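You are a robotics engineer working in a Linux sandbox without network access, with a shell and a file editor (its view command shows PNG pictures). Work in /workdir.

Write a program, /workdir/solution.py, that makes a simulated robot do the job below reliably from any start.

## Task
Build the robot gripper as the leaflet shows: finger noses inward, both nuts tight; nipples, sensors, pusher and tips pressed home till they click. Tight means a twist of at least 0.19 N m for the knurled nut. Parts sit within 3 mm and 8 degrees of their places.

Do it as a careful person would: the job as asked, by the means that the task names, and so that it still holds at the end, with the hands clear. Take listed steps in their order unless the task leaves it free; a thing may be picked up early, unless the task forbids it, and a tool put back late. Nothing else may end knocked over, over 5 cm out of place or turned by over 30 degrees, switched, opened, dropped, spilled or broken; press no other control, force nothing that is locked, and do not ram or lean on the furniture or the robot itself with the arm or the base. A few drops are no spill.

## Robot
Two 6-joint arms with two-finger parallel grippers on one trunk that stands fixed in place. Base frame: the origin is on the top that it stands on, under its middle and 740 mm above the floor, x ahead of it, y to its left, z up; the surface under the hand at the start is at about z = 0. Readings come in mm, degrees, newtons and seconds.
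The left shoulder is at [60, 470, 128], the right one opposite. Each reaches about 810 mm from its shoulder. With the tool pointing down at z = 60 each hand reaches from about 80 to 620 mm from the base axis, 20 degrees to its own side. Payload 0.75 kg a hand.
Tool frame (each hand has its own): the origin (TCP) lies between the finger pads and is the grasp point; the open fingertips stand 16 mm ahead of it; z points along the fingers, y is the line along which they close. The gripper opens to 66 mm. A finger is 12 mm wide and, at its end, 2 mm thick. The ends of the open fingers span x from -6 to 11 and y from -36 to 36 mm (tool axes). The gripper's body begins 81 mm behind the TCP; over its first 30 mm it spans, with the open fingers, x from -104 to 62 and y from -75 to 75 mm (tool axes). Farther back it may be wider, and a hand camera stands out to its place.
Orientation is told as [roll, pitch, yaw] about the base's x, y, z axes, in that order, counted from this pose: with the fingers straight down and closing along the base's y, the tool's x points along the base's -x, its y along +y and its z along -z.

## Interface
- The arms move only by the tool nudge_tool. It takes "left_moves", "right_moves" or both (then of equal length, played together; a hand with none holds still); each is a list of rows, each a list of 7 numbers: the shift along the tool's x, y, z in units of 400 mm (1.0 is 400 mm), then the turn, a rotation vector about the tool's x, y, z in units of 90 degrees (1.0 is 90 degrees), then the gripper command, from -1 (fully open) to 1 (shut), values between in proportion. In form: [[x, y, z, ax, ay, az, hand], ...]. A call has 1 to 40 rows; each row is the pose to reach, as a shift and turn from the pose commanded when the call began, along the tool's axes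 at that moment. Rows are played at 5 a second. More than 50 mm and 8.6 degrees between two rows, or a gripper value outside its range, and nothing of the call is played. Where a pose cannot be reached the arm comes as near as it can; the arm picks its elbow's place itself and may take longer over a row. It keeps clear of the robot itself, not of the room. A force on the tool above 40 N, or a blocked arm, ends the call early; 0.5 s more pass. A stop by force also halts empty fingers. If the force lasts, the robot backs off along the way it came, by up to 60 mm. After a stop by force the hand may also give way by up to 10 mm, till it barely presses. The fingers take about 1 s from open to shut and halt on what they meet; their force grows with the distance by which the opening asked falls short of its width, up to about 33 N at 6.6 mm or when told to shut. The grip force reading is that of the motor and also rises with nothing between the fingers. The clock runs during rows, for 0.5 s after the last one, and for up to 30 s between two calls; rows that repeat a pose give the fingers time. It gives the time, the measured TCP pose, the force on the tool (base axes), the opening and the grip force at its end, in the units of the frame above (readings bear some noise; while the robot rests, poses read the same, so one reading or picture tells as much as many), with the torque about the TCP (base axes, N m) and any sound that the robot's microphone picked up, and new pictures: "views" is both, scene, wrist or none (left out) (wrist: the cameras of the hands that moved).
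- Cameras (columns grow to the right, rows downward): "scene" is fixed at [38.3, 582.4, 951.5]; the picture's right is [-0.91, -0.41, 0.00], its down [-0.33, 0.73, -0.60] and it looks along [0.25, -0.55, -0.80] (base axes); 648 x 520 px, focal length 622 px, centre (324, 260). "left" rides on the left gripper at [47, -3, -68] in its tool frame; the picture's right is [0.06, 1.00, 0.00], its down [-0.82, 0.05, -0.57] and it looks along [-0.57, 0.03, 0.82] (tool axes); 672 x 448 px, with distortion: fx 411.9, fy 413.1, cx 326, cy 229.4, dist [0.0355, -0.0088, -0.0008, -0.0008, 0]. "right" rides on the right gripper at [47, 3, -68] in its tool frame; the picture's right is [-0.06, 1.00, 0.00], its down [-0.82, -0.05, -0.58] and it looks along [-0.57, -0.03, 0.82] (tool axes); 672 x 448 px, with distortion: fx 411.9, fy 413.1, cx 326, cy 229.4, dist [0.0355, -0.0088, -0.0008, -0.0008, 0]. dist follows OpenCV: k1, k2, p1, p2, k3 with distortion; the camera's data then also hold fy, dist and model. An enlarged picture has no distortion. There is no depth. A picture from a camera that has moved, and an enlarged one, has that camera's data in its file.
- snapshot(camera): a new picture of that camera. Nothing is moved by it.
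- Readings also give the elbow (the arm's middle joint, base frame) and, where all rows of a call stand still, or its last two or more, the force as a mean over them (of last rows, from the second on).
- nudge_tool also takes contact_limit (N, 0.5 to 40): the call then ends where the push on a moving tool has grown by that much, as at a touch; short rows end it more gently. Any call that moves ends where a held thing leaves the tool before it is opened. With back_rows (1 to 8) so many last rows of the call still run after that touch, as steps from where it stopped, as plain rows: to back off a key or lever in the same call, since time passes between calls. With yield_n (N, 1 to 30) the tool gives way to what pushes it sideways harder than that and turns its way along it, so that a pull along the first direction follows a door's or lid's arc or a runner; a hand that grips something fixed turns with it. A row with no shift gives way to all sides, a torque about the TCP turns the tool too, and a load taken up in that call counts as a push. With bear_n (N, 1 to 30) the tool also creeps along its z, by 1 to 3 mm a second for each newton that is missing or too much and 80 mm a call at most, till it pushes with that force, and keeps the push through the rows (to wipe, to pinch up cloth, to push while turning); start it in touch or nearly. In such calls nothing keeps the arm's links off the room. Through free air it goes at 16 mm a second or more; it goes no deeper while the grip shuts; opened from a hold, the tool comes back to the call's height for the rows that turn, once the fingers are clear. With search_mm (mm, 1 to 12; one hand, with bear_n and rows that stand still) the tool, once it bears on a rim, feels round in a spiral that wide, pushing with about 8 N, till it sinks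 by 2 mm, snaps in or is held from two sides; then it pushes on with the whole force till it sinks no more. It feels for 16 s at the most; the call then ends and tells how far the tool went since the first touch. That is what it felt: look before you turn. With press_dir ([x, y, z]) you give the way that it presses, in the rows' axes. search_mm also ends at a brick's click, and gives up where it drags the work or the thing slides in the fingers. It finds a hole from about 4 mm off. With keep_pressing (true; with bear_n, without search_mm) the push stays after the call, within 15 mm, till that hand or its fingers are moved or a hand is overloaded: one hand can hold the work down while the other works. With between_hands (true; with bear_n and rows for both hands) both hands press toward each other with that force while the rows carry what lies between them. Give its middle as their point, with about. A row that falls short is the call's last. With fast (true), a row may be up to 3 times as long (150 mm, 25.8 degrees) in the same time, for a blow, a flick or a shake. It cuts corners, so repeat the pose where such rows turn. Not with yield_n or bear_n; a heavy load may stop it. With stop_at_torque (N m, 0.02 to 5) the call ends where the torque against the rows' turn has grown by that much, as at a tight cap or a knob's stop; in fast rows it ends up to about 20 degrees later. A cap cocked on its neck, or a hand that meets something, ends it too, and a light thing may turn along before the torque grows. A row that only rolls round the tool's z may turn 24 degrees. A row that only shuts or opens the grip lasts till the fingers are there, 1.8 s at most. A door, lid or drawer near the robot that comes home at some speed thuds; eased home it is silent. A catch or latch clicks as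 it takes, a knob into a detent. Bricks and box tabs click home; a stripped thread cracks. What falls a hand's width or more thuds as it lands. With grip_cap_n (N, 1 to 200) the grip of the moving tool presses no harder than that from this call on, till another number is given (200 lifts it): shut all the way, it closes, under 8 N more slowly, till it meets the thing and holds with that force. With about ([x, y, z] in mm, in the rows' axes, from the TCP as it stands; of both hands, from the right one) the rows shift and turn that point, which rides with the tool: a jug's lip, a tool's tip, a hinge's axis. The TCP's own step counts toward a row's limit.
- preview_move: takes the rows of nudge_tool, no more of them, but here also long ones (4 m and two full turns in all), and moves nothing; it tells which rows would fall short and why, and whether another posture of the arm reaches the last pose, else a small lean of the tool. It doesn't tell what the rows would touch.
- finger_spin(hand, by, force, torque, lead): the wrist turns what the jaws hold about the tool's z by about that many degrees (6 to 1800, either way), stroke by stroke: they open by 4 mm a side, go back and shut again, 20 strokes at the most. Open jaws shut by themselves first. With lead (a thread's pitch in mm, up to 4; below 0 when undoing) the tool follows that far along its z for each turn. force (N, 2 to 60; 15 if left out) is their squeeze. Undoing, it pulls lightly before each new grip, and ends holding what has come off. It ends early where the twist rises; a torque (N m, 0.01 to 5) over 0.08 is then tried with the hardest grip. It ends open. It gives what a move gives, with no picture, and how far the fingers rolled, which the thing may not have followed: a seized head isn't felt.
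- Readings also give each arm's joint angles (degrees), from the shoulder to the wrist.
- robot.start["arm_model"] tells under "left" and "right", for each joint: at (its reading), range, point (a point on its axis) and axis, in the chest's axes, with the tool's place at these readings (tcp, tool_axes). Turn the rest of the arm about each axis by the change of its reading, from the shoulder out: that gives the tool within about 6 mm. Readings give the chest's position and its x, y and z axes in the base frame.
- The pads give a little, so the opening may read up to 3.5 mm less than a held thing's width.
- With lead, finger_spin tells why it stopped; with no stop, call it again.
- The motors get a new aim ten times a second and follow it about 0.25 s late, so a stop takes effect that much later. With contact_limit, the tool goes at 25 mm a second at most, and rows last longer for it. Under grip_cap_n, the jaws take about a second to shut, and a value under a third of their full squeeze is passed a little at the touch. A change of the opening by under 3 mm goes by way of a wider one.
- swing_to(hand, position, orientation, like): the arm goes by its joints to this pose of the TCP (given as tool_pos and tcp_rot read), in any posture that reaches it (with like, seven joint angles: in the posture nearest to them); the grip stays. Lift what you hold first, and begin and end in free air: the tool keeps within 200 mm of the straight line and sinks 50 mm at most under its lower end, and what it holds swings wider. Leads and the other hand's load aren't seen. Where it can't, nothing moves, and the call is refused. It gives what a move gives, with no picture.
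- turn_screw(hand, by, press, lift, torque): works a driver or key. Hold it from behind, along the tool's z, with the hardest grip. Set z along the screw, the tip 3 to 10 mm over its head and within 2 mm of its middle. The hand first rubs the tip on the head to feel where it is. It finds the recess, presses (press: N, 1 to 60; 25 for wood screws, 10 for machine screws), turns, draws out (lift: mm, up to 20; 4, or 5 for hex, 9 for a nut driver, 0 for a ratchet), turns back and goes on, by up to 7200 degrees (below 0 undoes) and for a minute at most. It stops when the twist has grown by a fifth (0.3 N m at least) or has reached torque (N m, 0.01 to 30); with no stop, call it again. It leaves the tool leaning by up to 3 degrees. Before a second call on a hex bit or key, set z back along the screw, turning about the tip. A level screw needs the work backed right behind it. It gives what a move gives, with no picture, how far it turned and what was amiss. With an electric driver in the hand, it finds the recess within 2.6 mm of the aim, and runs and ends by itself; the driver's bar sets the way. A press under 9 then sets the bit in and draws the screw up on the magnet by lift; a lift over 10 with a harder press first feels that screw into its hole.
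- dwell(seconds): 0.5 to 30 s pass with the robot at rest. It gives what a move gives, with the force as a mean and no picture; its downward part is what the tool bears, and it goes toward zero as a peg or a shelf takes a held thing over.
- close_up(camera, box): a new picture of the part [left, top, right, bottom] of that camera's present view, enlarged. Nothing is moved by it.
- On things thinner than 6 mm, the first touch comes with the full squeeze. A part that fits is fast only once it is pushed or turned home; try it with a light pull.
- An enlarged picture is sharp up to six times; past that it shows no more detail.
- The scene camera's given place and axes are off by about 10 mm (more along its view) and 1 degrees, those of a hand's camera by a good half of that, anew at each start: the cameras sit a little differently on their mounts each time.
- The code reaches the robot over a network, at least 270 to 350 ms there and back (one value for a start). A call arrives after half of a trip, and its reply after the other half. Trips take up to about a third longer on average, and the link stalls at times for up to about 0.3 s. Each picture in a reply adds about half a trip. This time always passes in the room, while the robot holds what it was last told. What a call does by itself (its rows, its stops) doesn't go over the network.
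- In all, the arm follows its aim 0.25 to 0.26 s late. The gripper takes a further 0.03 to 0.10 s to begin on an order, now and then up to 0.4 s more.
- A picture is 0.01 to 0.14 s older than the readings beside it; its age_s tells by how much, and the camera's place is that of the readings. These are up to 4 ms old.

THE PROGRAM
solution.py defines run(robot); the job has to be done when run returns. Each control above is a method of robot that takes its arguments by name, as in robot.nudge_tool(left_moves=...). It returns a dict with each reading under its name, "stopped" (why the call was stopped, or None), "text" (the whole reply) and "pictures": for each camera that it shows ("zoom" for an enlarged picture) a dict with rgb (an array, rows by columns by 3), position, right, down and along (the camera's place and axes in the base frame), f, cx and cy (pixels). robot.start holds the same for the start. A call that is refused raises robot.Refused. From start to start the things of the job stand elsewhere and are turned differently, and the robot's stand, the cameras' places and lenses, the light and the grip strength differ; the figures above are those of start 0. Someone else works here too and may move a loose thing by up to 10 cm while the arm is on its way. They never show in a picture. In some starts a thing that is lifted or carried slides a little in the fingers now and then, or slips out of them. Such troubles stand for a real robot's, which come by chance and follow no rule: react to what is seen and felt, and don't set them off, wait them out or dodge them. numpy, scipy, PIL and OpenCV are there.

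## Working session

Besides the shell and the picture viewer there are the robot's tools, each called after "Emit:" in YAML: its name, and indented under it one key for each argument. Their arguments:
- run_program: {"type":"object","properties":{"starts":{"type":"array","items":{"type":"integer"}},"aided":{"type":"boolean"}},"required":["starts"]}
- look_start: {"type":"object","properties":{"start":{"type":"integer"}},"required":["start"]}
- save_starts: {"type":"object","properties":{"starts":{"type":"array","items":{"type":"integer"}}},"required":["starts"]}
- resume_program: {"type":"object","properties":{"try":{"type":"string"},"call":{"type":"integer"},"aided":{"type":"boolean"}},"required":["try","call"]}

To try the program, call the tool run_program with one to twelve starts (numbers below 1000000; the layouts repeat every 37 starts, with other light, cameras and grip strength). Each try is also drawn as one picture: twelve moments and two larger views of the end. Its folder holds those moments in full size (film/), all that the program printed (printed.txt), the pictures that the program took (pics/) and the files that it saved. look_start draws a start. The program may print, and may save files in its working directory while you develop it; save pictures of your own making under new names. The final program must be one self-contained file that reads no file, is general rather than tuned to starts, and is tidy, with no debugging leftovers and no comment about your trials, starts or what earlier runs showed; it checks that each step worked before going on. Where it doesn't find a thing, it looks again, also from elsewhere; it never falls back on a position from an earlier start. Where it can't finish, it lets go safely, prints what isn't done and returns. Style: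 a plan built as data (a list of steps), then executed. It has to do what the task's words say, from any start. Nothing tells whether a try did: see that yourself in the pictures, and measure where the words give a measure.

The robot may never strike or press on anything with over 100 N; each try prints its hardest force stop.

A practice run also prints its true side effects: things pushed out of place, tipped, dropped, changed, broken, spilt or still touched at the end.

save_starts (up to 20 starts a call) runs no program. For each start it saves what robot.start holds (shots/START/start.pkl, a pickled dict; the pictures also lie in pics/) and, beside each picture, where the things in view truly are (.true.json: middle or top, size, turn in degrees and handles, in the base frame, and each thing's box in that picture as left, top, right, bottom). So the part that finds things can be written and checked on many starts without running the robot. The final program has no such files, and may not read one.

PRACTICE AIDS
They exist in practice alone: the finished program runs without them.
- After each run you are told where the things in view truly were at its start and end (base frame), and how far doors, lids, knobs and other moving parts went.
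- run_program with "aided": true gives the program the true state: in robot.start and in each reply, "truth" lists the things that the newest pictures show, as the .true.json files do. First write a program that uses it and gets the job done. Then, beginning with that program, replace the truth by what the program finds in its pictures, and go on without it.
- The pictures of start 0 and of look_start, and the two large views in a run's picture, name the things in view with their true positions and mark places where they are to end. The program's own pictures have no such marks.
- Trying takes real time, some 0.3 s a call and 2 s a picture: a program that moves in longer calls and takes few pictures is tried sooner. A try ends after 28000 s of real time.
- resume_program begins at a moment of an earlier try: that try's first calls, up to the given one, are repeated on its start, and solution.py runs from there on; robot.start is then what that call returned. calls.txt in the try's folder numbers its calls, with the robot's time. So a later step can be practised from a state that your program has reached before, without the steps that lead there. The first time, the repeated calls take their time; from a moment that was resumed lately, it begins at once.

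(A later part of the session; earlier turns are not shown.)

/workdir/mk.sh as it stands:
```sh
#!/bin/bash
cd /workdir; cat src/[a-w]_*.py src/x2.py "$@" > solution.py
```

```bash
cd /workdir && cat src/i_job.py
```

```text
# ---------------------------------------------------------------- handling parts

class Handler:
    """Takes, carries and sets down parts, with one arm at a time, and keeps the map up to date."""

    def __init__(self, arms, table):
        self.arms, self.table = arms, table
        self.arm = arms[0]

    def in_view(self):
        """All that a picture may show: the things of the map and the held part."""
        arm = self.arm
        return self.table.everything + ([Thing(arm.part.kind, arm.body)] if arm.part else [])

    def aloft(self, tool):
        return self.arm.raised(tool, TRAVEL_HEIGHT - tool[2, 3])

    def room_at(self, tool):
        """The least distance from anything of the hand and its load at this pose."""
        arm = self.arm
        shapes = [(hand_shape(WIDEST), tool)] + ([(SHAPES[arm.part.kind], tool @ arm.held)] if arm.part else [])
        return min(gap_between(shape, place, self.table.everything) for shape, place in shapes)

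    def travel(self, tool):
        """Rises and swings to high above the pose; draws the arm in if it would brush something."""
        arm = self.arm
        if arm.tool[2, 3] < TRAVEL_HEIGHT - 20:
            arm.glide(self.aloft(arm.tool), 35)
        goal = self.aloft(tool)
        way = np.linspace(arm.joints, arm.chain.readings_for(goal), 12)
        rooms = [self.room_at(arm.chain.true_tool(joints)) for joints in way]
        if min(rooms) < min(15, rooms[0], rooms[-1]):
            log('    detour', np.round(rooms))
            for joints in way[0], way[-1]:
                arm.swing(arm.polar(290, -arm.sign * joints[0]))
        arm.swing(goal)

    def park(self):
        self.travel(self.arm.polar(*PARKED))

    def use(self, arm):
        if arm is not self.arm:
            self.park()
            self.arm = arm

    def look_round(self, spot, kinds):
        """Looks the table over, near the spot first, till no part of these kinds is missing."""
        def rank(view):
            arm, tool = view
            camera = tool @ arm.chain.mount
            middle = camera[:2, 3] - camera[:2, 2] * camera[2, 3] / camera[2, 2]
            return length(middle - spot) // 130, arm is not self.arm, length(middle - spot)

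        views = sorted(((arm, arm.polar(*view)) for arm in self.arms if not arm.part for view in SURVEY), key=rank)
        for first in range(0, len(views), 4):
            shots = []
            for arm, tool in views[first:first + 4]:
                self.use(arm)
                arm.asked = WIDEST
                self.travel(tool)
                shots.append(arm.look())
            self.table.review(shots)
            log(N(), '   looked round', self.table.missing(self.table.counts), [(t.kind, t.spot.round(), round(lean_of(t.body))) for kind in kinds for t in self.table.of_kind(kind)])
            if not self.table.missing(kinds):
                return

    def locate(self, thing):
        """Finds the thing from close by; it is struck from the map if it is not there."""
        shot = self.arm.look()
        match = shot.seek(thing.shape, shot.frame(thing), spread(2.5, 2.5, 0.4, 0.15, 0.15, 5),
                          shot.before(thing, self.in_view()))
        log(N(), '  seen', thing.kind, round(match.quality, 2), round(match.weakest, 2), len(match.points), twist_between(thing.place, shot.camera @ match.frame))
        if match.quality < 0.5 or thing.kind in LARGE and match.weakest < 0.58:
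            self.table.things.remove(thing)
            raise Mishap(f"the {thing.kind} is not where it was")
        thing.place = levelled(shot.camera @ match.frame, thing.place[2, 3])

    def come_down(self, tool):
        """Lowers the open hand to the pose, and does so anew if it ends too far off."""
        arm = self.arm
        for attempt in range(3):
            if attempt:
                arm.glide(arm.raised(tool, 25))
            arm.glide(shifted(tool, UP * 6), 12)
            arm.steer(tool, PINCH)
            st(arm, 'at part', tool)
            if abs(arm.miss(tool, PINCH)).max() < 2 + attempt:
                return
        raise Mishap("the hand does not get there")

    def grip(self, thing, carry):
        self.use(carry.arm)
        arm = self.arm
        self.travel(thing.body @ carry.grasp)
        arm.asked = carry.width + 14
        arm.glide(shifted(thing.body @ carry.grasp, UP * HOVER), views="wrist")
        self.table.failed_grasps.append(thing.body @ carry.grasp)
        self.locate(thing)
        self.come_down(thing.body @ carry.grasp)
        arm.set_jaws(0, grip_cap_n=6 if thing.kind == "ring" else 200)
        st(arm, 'shut', thing.body @ carry.grasp)
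        if abs(arm.opening + 1 - carry.width) > 4:
            raise Mishap(f"the fingers missed the {thing.kind}")
        self.table.failed_grasps.pop()
        self.table.things.remove(thing)
        arm.part, arm.gripped = thing, arm.opening
        arm.held = inverse(arm.tool) @ thing.body
        arm.held[1, 3] -= apply(arm.held @ carry.grasp, PINCH)[1]

    def pick(self, thing, carry):
        """Grips and lifts the thing; puts it straight back if it does not come up as it stood."""
        self.grip(thing, carry)
        arm, tool = self.arm, self.arm.tool
        arm.load = WEIGHTS.get(thing.kind, 0.0)
        arm.glide(shifted(tool, UP * HOVER), 12, views="wrist")
        if self.check_hold(arm.look()) < 0.35:
            self.come_down(tool)
            self.let_go()
            raise Mishap(f"the {thing.kind} hangs askew")

    def check_hold(self, shot):
        """Finds how the part sits in the fingers, where it may have slid; tells how sure that is."""
        arm, mount = self.arm, self.arm.chain.mount
        lever = retell(pose(-PINCH) @ arm.held)

        def fit(slide, slack):
            frame = inverse(mount) @ shifted(arm.held, -slide * arm.tool[2, :3])
            return shot.fit(SHAPES[arm.part.kind], frame, lever @ slack @ lever.T, (10, 6, 4, 2.5, 1.5))

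        match = fit(0, spread(1, 0.4, 0.5, 1, 2, 1))
        slid = max((fit(slide, spread(2, 0.4, 1.5, 1, 5, 2)) for slide in (-6, -3, 0, 3, 6, 9)),
                   key=lambda option: option.evidence)
        log(N(), '  held', round(match.quality, 2), len(match.points), twist_between(arm.held, mount @ match.frame), *(['SLID', round(slid.quality, 2), len(slid.points), twist_between(arm.held, mount @ slid.frame)] if slid.quality > match.quality + 0.05 else []))
        if slid.quality > match.quality + 0.08:
            match = slid
        arm.held = mount @ match.frame
        return match.quality

    def let_go(self):
        """Opens as wide as there is room, and lifts the hand off."""
        arm = self.arm
        arm.relax()
        roomy = gap_between(hand_shape(round(arm.opening) + 17), arm.tool, self.table.everything) > 3
        arm.part = None
        arm.set_jaws(arm.opening + (17 if roomy else 9))
        st(arm, 'open')
        arm.glide(arm.raised(arm.tool, HOVER), 12, views="wrist")

    def set_down(self, goal):
        arm = self.arm
        self.travel(goal.body @ inverse(arm.held))
        arm.glide(arm.raised(goal.body @ inverse(arm.held), HOVER), views="wrist")
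        self.check_hold(arm.look())
        tool = goal.body @ inverse(arm.held)
        tool = shifted(tool, UP * max(-clearance(tool), 0))
        arm.glide(shifted(tool, UP * 5), 10)
        for _ in range(3):
            if arm.miss(tool, PINCH)[2] < -0.7:
                arm.steer(shifted(tool, -UP), PINCH, free=0.3)
                st(arm, 'on table', tool)
        self.table.things.append(goal)
        self.let_go()
        self.locate(goal)

    def put_away(self):
        """Sets the held part down on a bare spot, as it stood or lay before."""
        arm, part = self.arm, self.arm.part
        planner, grasp = Planner(self.table, part), inverse(arm.held)

        def cost(goal):
            strain = planner.strain(arm, goal.body @ grasp, round(arm.opening) + 9)
            return min(strain, 50 - arm.margin(goal.body @ grasp)) + length(goal.spot - part.spot) / 200

        self.set_down(min((goal for spot in [part.spot, *planner.free_spots(arm, arm)]
                           for stop in planner.turned(spot, part.shape, 15) for goal in alike(stop)
                           if gap_between(goal.shape, goal.place, planner.obstacles) > 5), key=cost))

    def free_hands(self):
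        """Leaves both hands open and empty."""
        for arm in self.arms:
            if arm.part:
                self.use(arm)
                self.put_away()
            elif not arm.asked:
                arm.set_jaws(arm.opening + 10)

    def recover(self, kind):
        """After a mishap: frees the hands, and finds the flange and the parts of this kind anew."""
        spot = self.arm.tool[:2, 3]
        if self.table.missing(["flange"]) and any(arm.part for arm in self.arms):
            self.look_round(spot, ["flange"])
        self.free_hands()
        self.look_round(spot, [kind, "flange"])


# ---------------------------------------------------------------- building

TIGHT = 0.19  # N m


@dataclass(frozen=True)
class Step:
    """What to do, with which part, and its seat (x, y, z, yaw) on the flange.

    The part goes `depth` deep into or onto its `base`, and may have to click there.
    """
    action: str
    kind: str
    seat: tuple
    depth: float = 0.0
    base: str = "flange"
    clicks: bool = False


class Builder(Handler):
    """Puts the parts onto the flange."""

    def __init__(self, arms, table):
        super().__init__(arms, table)
        self.seat = self.target = None
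        self.done = set()

    @property
    def stack(self):
        """The flange with all that is built onto it."""
        for thing in self.table.of_kind("flange"):
            return thing
        raise Mishap("the flange is not to be seen")

    def rebuild(self, step, seat):
        """Notes that the step's part sits at this pose on the flange or, given None, is not there."""
        before = self.table.built.members
        members = [(shape, frame) for shape, frame in before
                   if shape is not SHAPES[step.kind] or length(frame[:2, 3] - step.seat[:2]) > 1]
        if seat is None:
            self.done -= {other for other in self.done if (other.kind, other.seat[0]) == (step.kind, step.seat[0])}
        else:
            members.append((SHAPES[step.kind], seat))
        self.table.counts[step.kind] -= len(members) - len(before)
        self.stack.shape = self.table.built = group(members)

    def see_stack(self, shot):
        """The pose of the flange as this shot shows it."""
        stack = self.stack
        match = shot.seek(stack.shape, shot.frame(stack), spread(2, 2, 0.5, 0.15, 0.15, 0.6),
                          shot.before(stack, self.in_view()))
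        log(N(), '  stack', round(match.quality, 2), round(match.weakest, 2), len(match.points), twist_between(stack.place, shot.camera @ match.frame))
        if len(match.points) < 50:
            return None
        if match.quality < 0.4 or match.weakest < 0.28:
            self.table.things.remove(stack)
            raise Mishap("the flange is not where it was")
        stack.place = levelled(shot.camera @ match.frame)
        return shot.camera @ match.frame

    def member(self, shot, seen, kind, spot):
        """The pose on the flange of the built part nearest to the spot, and all that may hide it."""
        members, frame = self.table.built.members, inverse(shot.camera) @ seen
        place = min((place for shape, place in members if shape is SHAPES[kind]),
                    key=lambda place: length(place[:3, 3] - spot))
        others = [(shape, frame @ other) for shape, other in members if other is not place]
        return place, others + shot.before(self.stack, self.in_view())

    def see_base(self, shot, seen, step, seat):
        """The seat as the play of the part that bears it has shifted it."""
        base, others = self.member(shot, seen, step.base, seat[:3, 3])
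        frame, rock = inverse(shot.camera) @ seen, 40 / SHAPES[step.base].radius
        match = shot.seek(SHAPES[step.base], frame @ base, spread(1, 1, 0.2, rock, rock, rock), others)
        log(N(), '  base', round(match.quality, 2), len(match.points), twist_between(frame @ base, match.frame))
        if len(match.points) < 30 or match.quality < 0.55:
            return self.seat
        return inverse(frame) @ match.frame @ inverse(base) @ seat

    def see_seated(self, step):
        """How high over its seat the picture shows the step's part; it is struck off if it is not there."""
        shot, shape = self.arm.look(), SHAPES[step.kind]
        seen = self.see_stack(shot)
        seen = self.stack.place if seen is None else seen
        place, others = self.member(shot, seen, step.kind, step.seat[:3])
        self.target = seen @ levelled(place, step.seat[2])
        frame = inverse(shot.camera) @ self.target
        match = max((shot.fit(shape, frame @ pose(UP * height), spread(0.3, 0.3, 1.5, 0.3, 0.3, 2), others=others)
                     for height in (0, 3, 6)), key=lambda option: option.quality)
        log(N(), '  seated', step.kind, round(match.quality, 2), len(match.points), twist_between(frame, match.frame))
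        if match.quality < 0.35 and len(match.points) > 30:
            self.rebuild(step, None)
            raise Mishap(f"the {step.kind} is not in its place")
        return twist_between(frame, match.frame)[2]

    def aim(self, step, seat):
        """Finds the held part and its seat in one picture."""
        shot = self.arm.look()
        self.check_hold(shot)
        seen = self.see_stack(shot)
        if seen is not None:
            if step.base != "flange":
                self.seat = self.see_base(shot, seen, step, seat)
            entry = seen @ self.seat @ pose(UP * step.depth)
            self.target = levelled(entry, entry[2, 3] - step.depth)

    def tool_at(self, height):
        """The tool's pose with the held part so high over its seat."""
        return shifted(self.target, UP * height) @ inverse(self.arm.held)

    @property
    def offset(self):
        return self.arm.body[:3, 3] - self.target[:3, 3]

    def vantage(self):
        """A pose near the seat from which the camera sees the stack past a large held part."""
        arm, shot, stack = self.arm, self.arm.look(), self.stack
        load = [(SHAPES[arm.part.kind], inverse(arm.chain.mount) @ arm.held)]

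        def merit(tool):
            if arm.margin(tool) < 0 or self.room_at(tool) < 15:
                return 0
            return len(shot.outline(stack.shape, inverse(tool @ arm.chain.mount) @ stack.place, load)[0])

        return max((self.aloft(self.tool_at(0) @ pose((back, aside, 0)))
                    for back in (0, 60, 120) for aside in (0, -70, 70)), key=merit)

    def sink(self, step):
        """Lowers the lined-up part into its seat, feeling for the way; tells whether it is nearly home."""
        arm, point = self.arm, self.arm.held[:3, 3]
        arm.heard = ""
        for level, free in ((7, 0.6), (3, 0.4), (-4, 0)):
            arm.steer(self.tool_at(step.depth + level), point, free=free)
            st(arm, 'level %d' % level, self.tool_at(step.depth + level))
        if self.offset[2] > step.depth - 2.5:
            arm.steer(self.tool_at(step.depth - 1), point, rub=3.5, push=2, free=0)
            st(arm, 'rubbed', self.tool_at(step.depth))
        while 2.5 < self.offset[2] < step.depth - 2.5:
            before = self.offset[2]
            arm.steer(self.tool_at(max(before - 12, 0)), point, push=1, free=0)
            st(arm, 'down', self.tool_at(0))
            if self.offset[2] > max(before - 3, 2.5):
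                arm.steer(self.tool_at(self.offset[2] - 2), point, rub=2.5, push=4, free=0)
                st(arm, 'rubbed', self.tool_at(0))
                if self.offset[2] > before - 3:
                    break
        return self.offset[2] < min(step.depth - 2.5, 7) and length(self.offset[:2]) < 6

    def press_home(self, step):
        """Presses ever harder till the part clicks or, if it is not to click, is down; tells whether it is."""
        arm = self.arm
        for push in (8, 14, 20) if step.clicks else (3, 7):
            if arm.clicked:
                break
            arm.press(push, views="wrist")
            st(arm, 'pressed %d' % push, self.tool_at(0))
            self.check_hold(arm.look())
            if not step.clicks and self.offset[2] < 2:
                return True
        return arm.clicked

    def press_again(self, step, seat):
        """Takes a new hold of a part that stands loose in its seat, and presses it home."""
        thing = Thing(step.kind, self.stack.place @ seat)
        self.rebuild(step, None)
        self.table.things.append(thing)
        planner = Planner(self.table, thing)
        carry = cheapest(planner.carry(arm, thing, [thing], HOVER, SLIGHT_LEANS) for arm in self.arms)
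        if not carry:
            raise Mishap(f"the {step.kind} cannot be reached")
        self.grip(thing, carry)
        self.arm.heard = ""
        self.press_home(step)
        self.rebuild(step, seat)
        self.let_go()

    def insert(self, step, goal):
        arm = self.arm
        self.seat = seat = inverse(self.stack.place) @ goal.place
        self.target = goal.place
        if step.kind in LARGE:
            self.travel(self.vantage())
            self.aim(step, seat)
        self.travel(self.tool_at(0))
        for attempt in range(5):
            for height in (60, 12):
                arm.glide(arm.raised(self.tool_at(0), step.depth + height), views="wrist")
                self.aim(step, seat)
            save('m', self)
            if self.sink(step) and (self.press_home(step) or attempt > 0 and step.kind in SMALL):
                break
            log('   NOT SEATED', self.offset)
            arm.glide(arm.raised(arm.tool, step.depth + 12 - self.offset[2]), 8)
        else:
            raise Mishap(f"the {step.kind} does not go in")
        log('   SEATED', attempt, self.offset)
        self.rebuild(step, seat)
        self.let_go()
        height = self.see_seated(step)
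        if step.clicks and not arm.clicked:
            log('   PRESS AGAIN', arm.heard)
            self.press_again(step, seat)
        if self.arm.clicked if step.clicks else height < 2.5:
            self.done.add(step)
        else:
            log('   LOOSE', height)
            self.rebuild(step, None)
            self.table.things.append(Thing(step.kind, shifted(self.stack.place @ seat, UP * max(height, 0))))

    def mount(self, step):
        """Moves a part one stage on: upright, into reach, or into its seat."""
        seats = alike(Thing(step.kind, self.stack.place @ flat_pose(*step.seat)))
        for thing in sorted(self.table.of_kind(step.kind),
                            key=lambda thing: lean_of(thing.body) + length(thing.spot - seats[0].spot) / 100):
            planner = Planner(self.table, thing)
            if thing.shape is SHAPES[thing.kind]:
                carry = planner.toward_seat(self.arms, seats, step.depth + 12)
            else:
                carry = planner.toward_upright(self.arms)
            if carry:
                log('##', N(), step.kind, round(lean_of(thing.body)), thing.spot.round(), carry.arm.side, 'direct' if carry.goal in seats else carry.goal.spot, 'cost', round(carry.cost, 1), 'lean', round(180 - lean_of(thing.body @ carry.grasp)), 'joints', carry.arm.chain.joints(thing.body @ carry.grasp).round(), carry.arm.chain.joints(carry.goal.body @ carry.grasp).round())
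                self.pick(thing, carry)
                return self.insert(step, carry.goal) if carry.goal in seats else self.set_down(carry.goal)
        raise Mishap(f"no {step.kind} is there to be taken")

    def grip_nut(self, step, roll):
        """Takes a new grip on the nut with the last joint at this angle; tells how high the nut still is."""
        arm = self.arm
        arm.set_jaws(40)
        arm.roll(roll - arm.joints[5], views="wrist")
        height = self.see_seated(step)
        self.rebuild(step, shifted(flat_pose(*step.seat), UP * height))
        tool = pose(self.target[:3, 3] + UP * (height + 26), tool_rotation(yaw_of(arm.tool[:3, :3] @ TOOL_DOWN)))
        tool = tool @ pose((-1.5, 0, 0))
        log('    miss', arm.miss(tool, PINCH))
        if length(arm.miss(tool, PINCH) * (1, 1, 0.5)) > 2:
            arm.glide(arm.raised(tool, 25))
            self.come_down(tool)
        arm.set_jaws(0, grip_cap_n=200)
        if abs(arm.opening - 24.5) > 3:
            raise Mishap("the fingers missed the nut")
        return height

    def free_rolls(self, arm, spot):
        """The widest run of tool poses over the spot through which the hand can roll freely."""
        bearing = np.degrees(np.arctan2(*(spot - arm.chain.shoulder)[1::-1]))
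        tools = [pose(spot, tool_rotation(bearing - roll)) for roll in range(-140, 141, 10)]
        runs = itertools.groupby(tools, lambda tool: not arm.is_held_off(tool)
                                 and gap_between(hand_shape(40), tool, self.table.fixtures) > 12)
        return max((list(run) for free, run in runs if free), key=len, default=[])

    def wring(self, high, idle):
        """Turns the held nut on in short steps, till the fingers walk off it; yields its twist at each."""
        arm, peak, start, firm = self.arm, 0.0, None, 0
        while arm.joints[5] < high - 10 and firm < 3:
            if peak < 0.09:
                start = arm.tool
            elif length(arm.miss(start, PINCH * UP)[:2]) > 3.5:
                return
            arm.roll(15 if peak < 0.09 else 4, 2)
            peak = max(peak, arm.twist - idle)
            firm += arm.twist - idle > 1.5 * TIGHT
            yield arm.twist - idle

    def tighten(self, step):
        """Runs the nut down in long strokes, then turns it in short steps till the twist is high."""
        spot = apply(self.stack.place, step.seat[:3]) + UP * 28
        self.use(min(self.arms, key=lambda arm: length(spot - arm.chain.shoulder)))
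        arm, tools = self.arm, self.free_rolls(self.arm, spot)
        if len(tools) < 5:
            raise Mishap("there is no room to turn the nut")
        low, high = (arm.chain.readings_for(tool)[5] for tool in (tools[0], tools[-1]))
        log('##', N(), 'tighten', arm.side, low, high, arm.chain.joints(tools[0]).round())
        self.travel(tools[0])
        arm.asked = 40
        arm.glide(arm.raised(tools[0], HOVER))
        idle, rises, slips = [0.1], [0.0] * 3, 0
        for _ in range(int(3500 / (high - low)) + 5):
            height = self.grip_nut(step, low)
            run = min((height - 1.0) * 360, high - arm.joints[5])
            if run > 15 and not slips:
                arm.roll(run, 2)
                idle.append(arm.twist)
                st(arm, 'ran %d %.2f' % (run, arm.twist))
            stroke = list(self.wring(high, np.median(idle)))
            log(N(), '  wrung', np.round(np.array(stroke) * 100).astype(int))
            rises = sorted(rises + stroke)
            slips += max(stroke, default=0) > TIGHT
            if rises[-3] > 1.5 * TIGHT or slips == 4:
                break
        log('   TIGHT', np.round(rises[-4:], 2), round(np.median(idle), 2), slips, arm.reply[arm.side + '_finger_force'])
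        self.let_go()
        if rises[-3] > 1.15 * TIGHT and self.see_seated(step) < 2.5:
            self.done.add(step)


PLAN = [
    Step("mount", "sensor", (-63, PORT_Y, 4, 0), 10, clicks=True),
    Step("mount", "sensor", (63, PORT_Y, 4, 0), 10, clicks=True),
    Step("mount", "nipple", (-21, PORT_Y, 4, 30), 10, clicks=True),
    Step("mount", "nipple", (21, PORT_Y, 4, 30), 10, clicks=True),
    Step("mount", "ring", (0, STACK_Y, 14, 0), 8),
    Step("mount", "pin", (-DOWEL_X, STACK_Y, 3, 0), 11),
    Step("mount", "pin", (DOWEL_X, STACK_Y, 3, 0), 11),
    Step("mount", "housing", (0, STACK_Y, 14, 0), 60),
    Step("mount", "piston", (0, STACK_Y, 24, 0), 14, "housing"),
    Step("mount", "guide", (0, STACK_Y, 38, 0), 36),
    Step("mount", "slide", (-SLIDE_X, STACK_Y, 42, 0), 10, "guide"),
    Step("mount", "slide", (SLIDE_X, STACK_Y, 42, 0), 10, "guide"),
    Step("mount", "cover", (0, STACK_Y, 52, 0), 26),
    Step("mount", "pusher", (0, STACK_Y, 64, 0), 8, "piston", clicks=True),
    Step("mount", "nut", (-STUD_X, STACK_Y, 67, 0), 7),
    Step("tighten", "nut", (-STUD_X, STACK_Y, 61, 0)),
    Step("mount", "nut", (STUD_X, STACK_Y, 67, 0), 7),
    Step("tighten", "nut", (STUD_X, STACK_Y, 61, 0)),
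    Step("mount", "finger", (-SLIDE_X, STACK_Y, 62, 0), 16, "slide"),
    Step("mount", "finger", (SLIDE_X, STACK_Y, 62, 180), 16, "slide"),
    Step("mount", "tip", (FINGER_PIN_X - SLIDE_X, STACK_Y, 102, 0), 8, "finger", clicks=True),
    Step("mount", "tip", (SLIDE_X - FINGER_PIN_X, STACK_Y, 102, 0), 8, "finger", clicks=True),
]


def carry_out(builder, plan):
    """Works at the first step that is not done, and looks round after each mishap."""
    tries, troubled = Counter(), False
    while step := next((step for step in plan if step not in builder.done), None):
        tries[step] += 1
        if tries[step] > 14:
            return
        begin(builder, step, tries[step])
        try:
            if troubled:
                builder.recover(step.kind)
                troubled = False
            getattr(builder, step.action)(step)
            truth_of(step) if step in builder.done else 0
        except Mishap as mishap:
            log('!!', N(), mishap, builder.arm.tool[:3, 3], builder.arm.reply["clock"])
            save('e', builder)
            print(f"{step.action} {step.kind}: {mishap}")
            troubled = True
```

```bash
cd /workdir && ls runs | tail -5 && cat src/f_arm.py src/g_survey.py src/h_plan.py src/x2.py full.py
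```

```text
040_start7
041_start2
042_start2
043_start2
044_start2

# ---------------------------------------------------------------- moving an arm

TRAVEL_HEIGHT = 200.0
SAG = np.array([0.0, 0.15, 0.145, 1.0, 1.0, 1.0])  # degrees for one N m of the arm's own weight
GIVE = np.array([0.27, 0.25, 0.3, 0.55, 0.55, 0.55])  # degrees that a joint yields to one N m more
ROW_UNITS = np.array([400, 400, 400, 90, 90, 90])
WIDEST = 66.0


class Mishap(Exception):
    """Something did not go as planned; the step has to be taken up again."""


class Arm:
    """One arm, told in true poses; it allows for the sag, the give and the friction of its joints."""

    def __init__(self, robot, side):
        self.robot, self.side = robot, side
        self.sign = 1 if side == "left" else -1
        mount = inverse(self._read_tool(robot.start)) @ camera_pose(robot.start["pictures"][side])
        self.chain = TrueChain((60, 470 * self.sign, 128), mount)
        self.asked, self.gripped, self.load = WIDEST, 0.0, 0.0
        self.part = self.held = None
        self.ways = np.zeros(6)
        self.heard = ""
        self._note(robot.start)
        self.aim = self.joints

    def _read_tool(self, reply):
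        rotation = Rotation.from_euler("xyz", reply[self.side + "_tcp_rot"], degrees=True)
        return pose(reply[self.side + "_tool_pos"], rotation.as_matrix() @ TOOL_DOWN)

    def _note(self, reply):
        read = self._read_tool(reply)
        self.reply = reply
        self.joints = self.chain.joints(read)
        self.opening = reply[self.side + "_opening"]
        self.twist = -read[:3, 2] @ reply[self.side + "_ft_torque"]
        self.heard += reply.get("heard") or ""

    def _call(self, control, **arguments):
        try:
            self._note(getattr(self.robot, control)(**arguments))
        except self.robot.Refused as refusal:
            raise Mishap(f"a move was refused ({refusal})") from None
        if self.reply["stopped"]:
            self.aim = self.joints
        if self.opening < self.gripped - 3.5:
            self.part, self.gripped, self.load = None, 0.0, 0.0
            raise Mishap("the part slipped out of the fingers")
        if self.reply["stopped"]:
            raise Mishap(self.reply["stopped"])

    def _send(self, twists, **options):
        grip = float(np.clip(1 - 2 * self.asked / WIDEST, -1, 1))
        rows = [(twist / ROW_UNITS).tolist() + [grip] for twist in twists]
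        self._call("nudge_tool", **{self.side + "_moves": rows}, **options)

    @property
    def tool(self):
        return self.chain.true_tool(self.joints)

    @property
    def body(self):
        """Where the held part is."""
        return self.tool @ self.held

    @property
    def clicked(self):
        """Whether a part was heard to click home, and not to come loose after that."""
        return self.heard.rfind("snap") > self.heard.rfind("pop")

    def polar(self, radius, bearing, yaw=0.0, lean=0.0, height=235.0):
        """A pose told from the shoulder, with angles counted toward the other arm."""
        place = self.chain.shoulder + turn((0, 0, -self.sign * bearing)) @ (radius, 0, 0)
        return pose((*place[:2], height), tool_rotation(-self.sign * (bearing + yaw), lean))

    def margin(self, tool):
        """How many degrees the tightest joint has to spare at this pose."""
        joints = self.chain.readings_for(tool)
        return min((joints - JOINT_LOW).min(), (JOINT_HIGH - joints).min())

    def crowding(self, tool):
        """How deep the hand is in the zones round the trunk and its own mount where it may be held off."""
        hand = apply(tool, (0, 0, -50))[:2]
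        return max(135 - length(hand), 195 - length(hand - self.chain.shoulder[:2]), 0)

    def is_held_off(self, tool):
        """Whether the robot would keep the hand from this pose to guard its own body."""
        if not self.crowding(tool):
            return False
        twist = twist_between(self.chain.tool(self.aim), self.chain.tool(self.chain.readings_for(tool)))
        reply = self.robot.preview_move(**{self.side + "_moves": [(twist / ROW_UNITS).tolist() + [0.0]]})
        return "no clear posture" in reply["text"]

    def raised(self, tool, height):
        """The pose so much higher, drawn in and tilted as far as the arm's reach asks."""
        tool = shifted(tool, UP * max(height, 0))
        inward = unit((self.chain.shoulder - tool[:3, 3]) * (1, 1, 0))
        while self.chain.readings_for(tool)[2] < JOINT_LOW[2] + 2:
            tool = shifted(tool, 2 * inward)
        return self.chain.true_tool(self.chain.readings_for(tool).clip(JOINT_LOW - 3, JOINT_HIGH + 3))

    def lead(self, joints, push=0.0):
        """How far the aim has to be ahead of joints that go on their ways and push down so hard."""
        weight = self.chain.weight(joints)
        friction = np.array([0.3, 0.17 + 0.083 * abs(weight[1]), 0.45, 0.1, 0.06, 0.25])
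        borne = (push - self.load) * self.chain.levers(joints)[:, 2]
        return friction * self.ways - SAG * weight - GIVE * borne

    def swing(self, tool):
        joints = self.chain.readings_for(tool)
        self.ways = np.sign(joints - self.joints)
        aim = joints + self.lead(joints)
        goal = self.chain.tool(aim)
        angles = Rotation.from_matrix(goal[:3, :3] @ TOOL_DOWN).as_euler("xyz", degrees=True)
        like = np.insert(aim * (-self.sign, 1, 1, -self.sign, 1, -self.sign), 2, 0)
        self._call("swing_to", hand=self.side, position=goal[:3, 3].tolist(),
                   orientation=angles.tolist(), like=like.tolist())
        self.aim = aim + self.joints - joints

    def play(self, path, push=0.0, free=1.0, **options):
        """Plays a row for each set of joint readings.

        Of what the joints miss in the end, the share `free` is laid to the arm and the rest to a touch.
        """
        start, last, twists = self.chain.tool(self.aim), self.joints, [np.zeros(6)]
        for index, joints in enumerate(path):
            moving = abs(joints - last) > 0.03
            self.ways = np.where(moving, np.sign(joints - last), self.ways)
            last = np.where(moving, joints, last)
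            if push:
                self.ways[1:3] = 1
            aim = joints + self.lead(joints, push * min((index + 1) / min(len(path), 4), 1))
            twist = twist_between(start, self.chain.tool(aim))
            step = twist - twists[-1]
            count = int(max(length(step[:3]) / 48, length(step[3:]) / 8)) + 1
            twists += list(np.linspace(twists[-1], twist, count + 1)[1:])
        self._send(twists[1:], **options)
        self.aim = aim + free * (self.joints - path[-1])

    def glide(self, tool, step=25.0, **options):
        """A straight move through free air."""
        start = self.tool
        twist = twist_between(start, tool)
        count = min(int(max(length(twist[:3]) / step, length(twist[3:]) / 6)) + 1, 30)
        path = [self.chain.readings_for(nudged(start, twist * (index + 1) / count))
                for index in range(count)]
        self.play(path + path[-1:], **options)

    def miss(self, tool, point):
        return apply(tool, point) - apply(self.tool, point)

    def steer(self, tool, point, rub=0.0, **options):
        """A short move of the tool's point, then a spiral of radius `rub` made by the wrist.

        The wrist also does the work of heavy joints that would have to turn back.
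        """
        wanted = np.r_[self.miss(tool, point), turn_vector(tool @ inverse(self.tool))]
        if length(wanted[:3]) > 30 or length(wanted[3:]) > 12:
            raise Mishap("the hand does not get there")
        true = self.chain.joints(self.tool)
        _, points, axes = self.chain.walk(true)
        slopes = np.c_[np.cross(axes, apply(self.tool, point) - points) * RAD, axes].T
        care = np.array([1, 1, 0.4, 1, 1, 1])
        onward = np.r_[self.ways[:3], 0, 0, 0]
        for bounds in (np.where(onward > 0, 0, -20), np.where(onward < 0, 0, 20)), (-20, 20):
            best = lsq_linear(slopes * care[:, None], wanted * care, bounds, method="bvls")
            if best.cost < 0.6:
                break
        goal = self.joints + best.x
        path = list(np.linspace(self.joints, goal, int(length(wanted[:3]) / 4) + 3)[1:])
        for row in np.arange(1, 6.5 * rub):
            circling = np.array([np.cos(0.9 * row), np.sin(0.9 * row), 0.35 * np.sin(0.55 * row)])
            wrist = np.linalg.solve(slopes[FLAT, 3:], circling * (1 + row / 6.5 * (1 - 1 / rub)))
            path.append(goal + np.r_[0, 0, 0, wrist])
        self.play(path + [goal] * bool(rub), **options)

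    def press(self, push, **options):
        """Pushes straight down on what the hand or its load touches."""
        self.ways = np.zeros(6)
        self.play([self.joints] * 6, push, free=0, **options)

    def relax(self):
        """Takes all push off the hand, so that it stays where it is when the fingers open."""
        self.ways, self.load = np.zeros(6), 0.0
        self.play([self.joints] * 2, free=0)

    def roll(self, by, rests=0, **options):
        """Turns the last joint alone."""
        count = int(abs(by) / 20) + 1
        angles = np.r_[np.arange(1, count + 1) * by / count, [by] * rests]
        self._send(np.outer(angles, (0, 0, 0, 0, 0, 1)), **options)
        self.ways[5] = np.sign(by)
        self.aim = self.aim + (0, 0, 0, 0, 0, by)

    def set_jaws(self, opening, **options):
        self.asked, self.gripped = opening, 0.0
        self._send([np.zeros(6)], **options)

    def look(self):
        if self.side not in self.reply["pictures"]:
            self._send([np.zeros(6)], views="wrist")
        return Shot(self.reply["pictures"][self.side], self.chain, self.joints, self.opening)

SURVEY = [(180, 15, 0, -15), (300, -5, 30, -15), (360, 5, 0, 0), (360, 25, -30, -15), (420, 35, 30, -15),
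          (420, 35, -30, -15), (440, 48, -60, 10), (420, 55, -30, -15), (300, 45, -150, -15),
          (300, 65, 0, 0), (470, 65, 120, -15), (360, 65, 150, -15), (300, 45, 120, -15),
          (240, 35, 150, -15)]
PARKED = (200, 0)


def survey(robot, arms):
    table = Map(arm.chain for arm in arms)
    for arm in arms:
        arm.swing(arm.polar(*PARKED))
    table.find_leaflet(robot.snapshot(camera="scene")["pictures"]["scene"])
    for arm in arms:
        table.see_jaws(robot.snapshot(camera=arm.side)["pictures"][arm.side], arm.chain, arm.opening)
        for view in SURVEY:
            arm.swing(arm.polar(*view))
            table.shots.append(arm.look())
        arm.swing(arm.polar(*PARKED))
    table.study()
    return table


# ---------------------------------------------------------------- choosing grasps

PINCH = np.array([2.5, 0.0, 11.5])  # where the pads meet a part, in the tool's frame
HOVER = 40.0
SLIGHT_LEANS = (0, 10, 20)
ALL_LEANS = (0, 12, -12, 24, -24, 35, -35, 44, -44, 50)


@dataclass(frozen=True)
class Hold:
    """Where a part may be pinched: a point, the width there and the ways the camera may face."""
    point: tuple
    width: float
    yaws: tuple = tuple(range(0, 360, 15))
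    cost: float = 0.0


HOLDS = {
    "sensor": [Hold((0, 0, 21), 14)],
    "nipple": [Hold((0, 0, 18.5), 14.9, tuple(range(0, 360, 60))),
               Hold((0, 0, 18.5), 17.2, tuple(range(30, 360, 60)), 4.0)],
    "ring": [Hold((0, 0, 6), 26)],
    "pin": [Hold((0, 0, 21.5), 8)],
    "housing": [Hold((0, 0, 16), 46, (0, 180))],
    "piston": [Hold((0, 0, 22), 12)],
    "guide": [Hold((0, 0, 8), 46, (0, 180))],
    "slide": [Hold((0, 0, 19), 14, (0, 90, 180, 270))],
    "cover": [Hold((0, 0, 5.8), 46, (0, 180))],
    "pusher": [Hold((0, 0, 8.5), 18)],
    "nut": [Hold((0, 0, 12), 26)],
    "finger": [Hold((0, 0, 24), 24, (0, 180)), Hold((4.35, 0, 35), 32.7, (90, 270), 0.5)],
    "tip": [Hold((0, 0, 12), 16)],
}


@cache
def hand_shape(opening):
    """All of the hand that may touch something: fingers, camera, body and wrist."""
    shape = Shape()
    for blade in jaws_shape(opening).solids[::2]:
        shape.solid(blade)
    for side in (1, -1):
        shape.prism(rectangle(50, 38, 0, side * (opening / 2 + 27)), -81, -27)
    shape.prism(rectangle(44, 44, 48), -115, -54)
    shape.prism(rectangle(84, 154), -150, -78)
    shape.prism(rectangle(70, 54, -71), -145, -84)
    return shape.prism(rectangle(110, 110), -260, -150)


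def clearance(tool):
    """How high the lowest corner of the hand is over the table."""
    return apply(tool, hand_shape(0).corners)[:, 2].min()


@dataclass
class Carry:
    """One move of a part: the arm, the tool's pose in the part's frame, and how the part is left."""
    arm: Arm
    grasp: np.ndarray
    width: float
    goal: Thing
    cost: float


def cheapest(carries):
    return min(filter(None, carries), key=lambda carry: carry.cost, default=None)


def alike(thing):
    """The thing in each turn in which it looks and works the same."""
    step = SYMMETRY.get(thing.kind, 15) if abs(thing.body[2, 2]) > 0.99 else 360
    return [replace(thing, place=thing.place @ flat_pose(0, 0, 0, yaw)) for yaw in range(0, 360, step)]


def grasps(thing, leans):
    """(Tool pose in the part's frame, width, cost) of each way to take it with level jaws."""
    for hold, lean in itertools.product(HOLDS[thing.kind], leans):
        for yaw in hold.yaws:
            across = thing.body[:3, :3] @ turn((0, 0, yaw))[:, 1]
            rotation = tool_rotation(np.degrees(np.arctan2(-across[0], across[1])), lean)
            tool = pose(apply(thing.body, hold.point), rotation) @ pose(-PINCH)
            rise = max(thing.place[2, 3] + 1.0 - clearance(tool), 0)
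            if abs(across[2]) < 0.05 and rise < 4:
                yield inverse(thing.body) @ shifted(tool, UP * rise), hold.width, hold.cost + abs(lean) / 12


def more_upright(thing):
    """The shapes in which a tipped part may be let go so that it ends nearer to upright."""
    upright, down = SHAPES[thing.kind], -thing.shape.rest[2, :3]
    shapes = [shape for shape in rests(thing.kind) if lean_of(shape.rest) < lean_of(thing.body) - 40]
    if down[2] < 0.99:
        side = unit(down * (1, 1, 0))
        foot = upright.corners[upright.corners[:, 2] < 0.5] - upright.centre_of_mass
        slant = 0.5 * np.arctan2((foot @ side).max(), upright.centre_of_mass[2])
        shapes.append(tipped(upright, side * np.sin(slant) - UP * np.cos(slant)))
    return sorted(shapes, key=lambda shape: lean_of(shape.rest))


class Planner:
    """Weighs the ways to move one thing among the others."""

    def __init__(self, table, thing):
        self.thing = thing
        self.obstacles = [other for other in table.everything if other is not thing]
        self.failed_grasps = table.failed_grasps
        self.known, self.asked = {}, {}

    def strain(self, arm, tool, opening, lift=HOVER):
        """How awkward the pose is; infinite where the arm cannot go there and that much higher."""
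        key = arm.side, opening, lift, (tool.round(2) + 0.0).tobytes()
            self.known[key] = np.inf
            joints = arm.chain.joints(tool)
            if joints[2] > JOINT_LOW[2] and abs(joints[3]) < JOINT_HIGH[3] + 10 and clearance(tool) > 0:
                margin = min(arm.margin(tool), arm.margin(shifted(tool, UP * lift)))
                gap = gap_between(hand_shape(opening), tool, self.obstacles) if margin > 0 else 0
                if gap > 1.5:
                    stretch = max(62 - joints[2], 0)
                    failures = sum(length(twist_between(tool, failed)) < 20 for failed in self.failed_grasps)
                    self.known[key] = (15 / (margin + 4) + 8 / gap + stretch / 5 + abs(joints[5]) / 300
                                       + arm.crowding(tool) ** 2 / 600 + 4 * failures)

    def is_allowed(self, arm, tool):
        """Whether the robot lets the hand come down to this pose."""
        key = arm.side, (tool.round(2) + 0.0).tobytes()
        if key not in self.asked:
            self.asked[key] = not any(arm.is_held_off(arm.raised(tool, height)) for height in (0, 30, 70))
        return self.asked[key]

    def carry(self, arm, thing, goals, lift=HOVER, leans=ALL_LEANS):
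        """The easiest carry of the thing to one of the goals, or None."""
        best = Carry(arm, None, 0, None, np.inf)
        for grasp, width, cost in grasps(thing, leans):
            start = cost + self.strain(arm, thing.body @ grasp, width + 14) if cost < best.cost - 1 else np.inf
            for goal in goals if start < best.cost - 0.5 else []:
                total = start + self.strain(arm, goal.body @ grasp, width + 8, lift)
                if total < best.cost and all(self.is_allowed(arm, end.body @ grasp) for end in (thing, goal)):
                    best = Carry(arm, grasp, width, goal, total)
        return best if best.goal else None

    def free_spots(self, giver, taker):
        """Bare spots of the table that suit both arms, the best first."""
        grid = np.array([(x, y, 5.0) for x in range(60, 560, 12) for y in range(-540, 541, 12)])
        room = np.min([other.distances(grid) for other in self.obstacles], 0)
        room -= length(self.thing.shape.corners[:, :2]).max()
        far_giver, far_taker = (length(grid[:, :2] - arm.chain.shoulder[:2]) for arm in (giver, taker))
        wanted = 45 if self.thing.body[2, 2] > 0.99 else 150
        score = (np.minimum(room, wanted) - 0.5 * np.maximum(far_taker - 520, 0)
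                 - 0.2 * np.maximum(far_giver - 540, 0) - 0.02 * length(grid[:, :2] - self.thing.spot)
                 - 0.5 * np.maximum(170 - length(grid[:, :2]), 0))
        usable = (room > 14) & (far_taker < 580) & (far_giver < 660) & (np.minimum(far_giver, far_taker) > 280)
        for _ in range(10):
            if usable.any():
                spot = grid[np.where(usable, score, -np.inf).argmax()]
                usable &= length(grid - spot) > 40
                yield spot[:2]

    def turned(self, spot, shape, step=30):
        """The thing in this shape at the spot, in each turn that makes a difference."""
        span = SYMMETRY.get(self.thing.kind, 1) if abs(shape.rest[2, 2]) > 0.99 else 360
        return [Thing(self.thing.kind, flat_pose(*spot, 0, yaw), shape) for yaw in range(0, span, step)]

    def relay(self, giver, taker, onward):
        """The giver's carry to a spot from where the taker can go on; onward(taker, thing) plans that."""
        found = []
        if length(self.thing.spot - giver.chain.shoulder[:2]) < 740:
            for spot in self.free_spots(giver, taker):
                for stop in self.turned(spot, self.thing.shape):
                    second = onward(taker, stop)
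                    first = second and self.carry(giver, self.thing, alike(stop))
                    if first:
                        found.append(replace(first, cost=first.cost + second.cost + 1))
                if len({tuple(carry.goal.spot) for carry in found}) >= 3:
                    break
        return cheapest(found)

    def first_carry(self, arms, takers, onward, easy):
        """The carry that `onward` plans if it is easy; else the better of it and a way by another spot."""
        direct = cheapest(onward(arm, self.thing) for arm in takers)
        if direct and direct.cost < easy:
            return direct
        return cheapest([direct] + [self.relay(giver, taker, onward) for giver in arms for taker in takers])

    def toward_seat(self, arms, seats, lift):
        def onward(arm, thing):
            return self.carry(arm, thing, seats, lift, SLIGHT_LEANS)

        takers = [arm for arm in arms if length(seats[0].spot - arm.chain.shoulder[:2]) < 640]
        return self.first_carry(arms, takers, onward, 6)

    def toward_upright(self, arms):
        shapes = more_upright(self.thing)
        spots = {arm: list(self.free_spots(arm, arm))[:4] for arm in arms}

        def onward(arm, thing):
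            for shape in shapes:
                goals = [goal for spot in spots[arm] for stop in self.turned(spot, shape, 15) for goal in alike(stop)]
                carry = self.carry(arm, thing, goals)
                if carry:
                    return replace(carry, cost=carry.cost + lean_of(shape.rest) / 10)
            return None

        return self.first_carry(arms, arms, onward, 25)

import pickle,time,os,traceback
np.set_printoptions(precision=2,suppress=True,linewidth=200,legacy='1.25')
_LF={};_SPY=[None]
def _log(name,a):
    if name not in _LF: _LF[name]=open(name,'w')
    print(' '.join(' '.join(str(x) for x in a).split()),file=_LF[name],flush=True)
def log(*a): _log('log.txt',a)
def log2(*a): _log('log2.txt',a)
def N(): return _SPY[0].n if _SPY[0] else 0
NAMES={'gripper flange':'flange','dowel pin':'pin','orange cushion ring':'ring','yellow housing':'housing','piston':'piston','blue guide plate':'guide','jaw slide':'slide','black cover plate':'cover','gripper finger':'finger','brass hose nipple':'nipple','green sensor':'sensor','knurled nut':'nut','white pusher':'pusher','red finger tip':'tip','pin holder':'rack'}
class Spy:
    def __init__(s,robot,n=0): s._r=robot;s.start=robot.start;s.Refused=robot.Refused;s.n=n;s.f=open('calls.pkl','wb');_SPY[0]=s;s.b=None;s.told=[];s.truth=[];s.np=0
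    def __getattr__(s,name):
        def call(**k):
            r=getattr(s._r,name)(**k);s.n+=1
            d=dict(r);d['pictures']={c:{**p,'rgb':cv2.imencode('.png',np.asarray(p['rgb']))[1]} for c,p in r['pictures'].items()}
            pickle.dump((s.n,name,k,d),s.f);s.f.flush()
            if r.get('heard') and r['heard']!='snap': log(s.n,'HEARD',r['heard'])
            if r.get('truth') and r['pictures']: s.truth=r['truth'];s.odd()
            return r
        return call
    def odd(s):
        if not s.b: return
        known=[(k,apply(t.place@f,sh.middle)) for t in s.b.table.things for sh,f in t.shape.members for k in SHAPES if SHAPES[k] is sh]
        for t in s.truth:
            k=NAMES.get(t['name']);c=np.array(t['centre'])
            if k and not (s.b.arm.part and s.b.arm.part.kind==k) and not any(kk==k and length(p-c)<6 for kk,p in known+s.told):
                s.told.append((k,c));log(s.n,'TRUTH odd',k,c,'yaw',t['yaw'],'tilt',t['tilt'])
def truth_of(step):
    T=_SPY[0].truth;fl=[t for t in T if t['name']=='gripper flange']
    if fl:
        F=flat_pose(*fl[0]['centre'][:2],0,fl[0]['yaw']);want=apply(flat_pose(*step.seat),SHAPES[step.kind].middle)
        c=[(length(d),d.round(1),t['tilt'],wrap(t['yaw']-fl[0]['yaw'])) for t in T if NAMES.get(t['name'])==step.kind for d in [apply(inverse(F),t['centre'])-want]]
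        if c: log('  TRUE',step.kind,*min(c,key=lambda x:x[0])[1:],'flange',fl[0]['centre'],fl[0]['yaw'])
def _kind(sh): return next(k for k in SHAPES if SHAPES[k] is sh)
def _pack(t): return t and (t.kind,t.place,[(_kind(sh),f) for sh,f in t.shape.members],t.evidence)
def _shape(m): return SHAPES[m[0][0]] if len(m)==1 and np.allclose(m[0][1],np.eye(4)) else group([(SHAPES[k],f) for k,f in m])
def _unpack(p): return p and Thing(p[0],p[1],_shape(p[2]),p[3])
def save(name,b):
    t=b.table
    pickle.dump(dict(arm=b.arms.index(b.arm),done=[PLAN.index(x) for x in b.done],n=N(),counts=t.counts,built=[(_kind(sh),f) for sh,f in t.built.members],cov=t.covariance[:36,:36],
      arms=[{**{k:getattr(a,k) for k in('side','sign','asked','ways','joints','opening','aim','gripped','load','heard','held')},'part':_pack(a.part),'err':a.chain.errors,'mount':a.chain.given_mount} for a in b.arms],things=[_pack(x) for x in t.things],fixtures=[_pack(x) for x in t.fixtures]),open('%s%d.pkl'%(name,N()),'wb'))
def restore(name,robot):
    d=pickle.load(open(name,'rb'));arms=[];robot=Spy(robot,d['n']) if robot else None
    for e in d['arms']:
        a=Arm.__new__(Arm);a.__dict__.update(e);a.robot=robot;a.part=_unpack(e["part"]);a.chain=TrueChain((60,470*a.sign,128),e['mount']);a.reply=dict(pictures={},clock=0);arms.append(a)
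    t=Map(a.chain for a in arms)
    for a in arms: a.chain.errors=a.err
    t.things=[_unpack(x) for x in d['things']];t.fixtures=[_unpack(x) for x in d['fixtures']];t.counts=d['counts'];t.built=_shape(d['built']);t.covariance=d['cov']
    b=Builder(arms,t);b.arm=arms[d['arm']];b.done={PLAN[i] for i in d['done']}
    if robot: robot.b=b
    return b
def st(arm,tag,goal=None):
    r=arm.reply;h=arm.side;p=arm.held[:3,3] if arm.part else PINCH
    log(N(),h[0],tag,'miss' if goal is not None else 'pos',(-arm.miss(goal,p) if goal is not None else arm.tool[:3,3]).round(1),turn_vector(arm.tool@inverse(goal)).round(1) if goal is not None else '','F',r[h+'_wrist_force'],'open',arm.opening,r['stopped'] or '',r.get('heard',''))
def begin(b,step,n):
    log('=== STEP',PLAN.index(step),step.action,step.kind,'try',n,'call',N(),'t',b.arm.reply.get('clock'));save('s',b)
    _SPY[0].np+=n>3
    if _SPY[0].np>12: raise KeyboardInterrupt
def go(b,last=99):
    try:
        carry_out(b,PLAN[:last])
        left=[i for i,x in enumerate(PLAN[:last]) if x not in b.done];log('FAILED' if left else 'ALL DONE',left)
        b.free_hands()
        if not left:
            b.travel(pose(b.stack.place[:3,3]*(1,1,0)+unit((b.arm.chain.shoulder-b.stack.place[:3,3])*(1,1,0))*150,b.arm.polar(300,55)[:3,:3]));b.arm.look();log('FINAL')
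            for x in PLAN[:last]: truth_of(x)
        b.park()
    except KeyboardInterrupt: log('FAILED gave up')
    except Exception: log('CRASH',traceback.format_exc()[-900:])
def fresh(robot):
    robot=Spy(robot);arms=[Arm(robot,'left'),Arm(robot,'right')];t=time.process_time();table=survey(robot,arms)
    log('SURVEY missing',table.missing(table.counts),round(time.process_time()-t),[(t.kind,t.spot.round(),round(t.evidence,1)) for t in table.things])
    robot.b=Builder(arms,table);return robot.b
def run(robot):
    go(fresh(robot))
```

```bash
cd /workdir && ./mk.sh full.py && python3 -c "import ast;ast.parse(open('solution.py').read());print('ok')" && free -m && ps aux --sort=-rss | head -5
```

```text
ok
               total        used        free      shared  buff/cache   available
Mem:            3984         311        3755          13          82        3672
Swap:              0           0           0
USER       PID %CPU %MEM    VSZ   RSS TTY      STAT START   TIME COMMAND
root         1  0.4  0.3  66516 13868 ?        S<Ll 11:13   1:38 /process_api --firecracker-init --addr 0.0.0.0:2024 --max-ws-buffer-size 32768 --block-local-connections --log-vsock-port 5002 --control-vsock-port 5001 --listen-vsock-port 2024 --tcp-readiness-only --auth-required
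agent    21129  0.0  0.1   7112  4224 ?        R    17:44   0:00 ps aux --sort=-rss
agent      444  0.0  0.0   6060  3576 ?        Ss   11:13   0:00 bash /dev/fd/3
```

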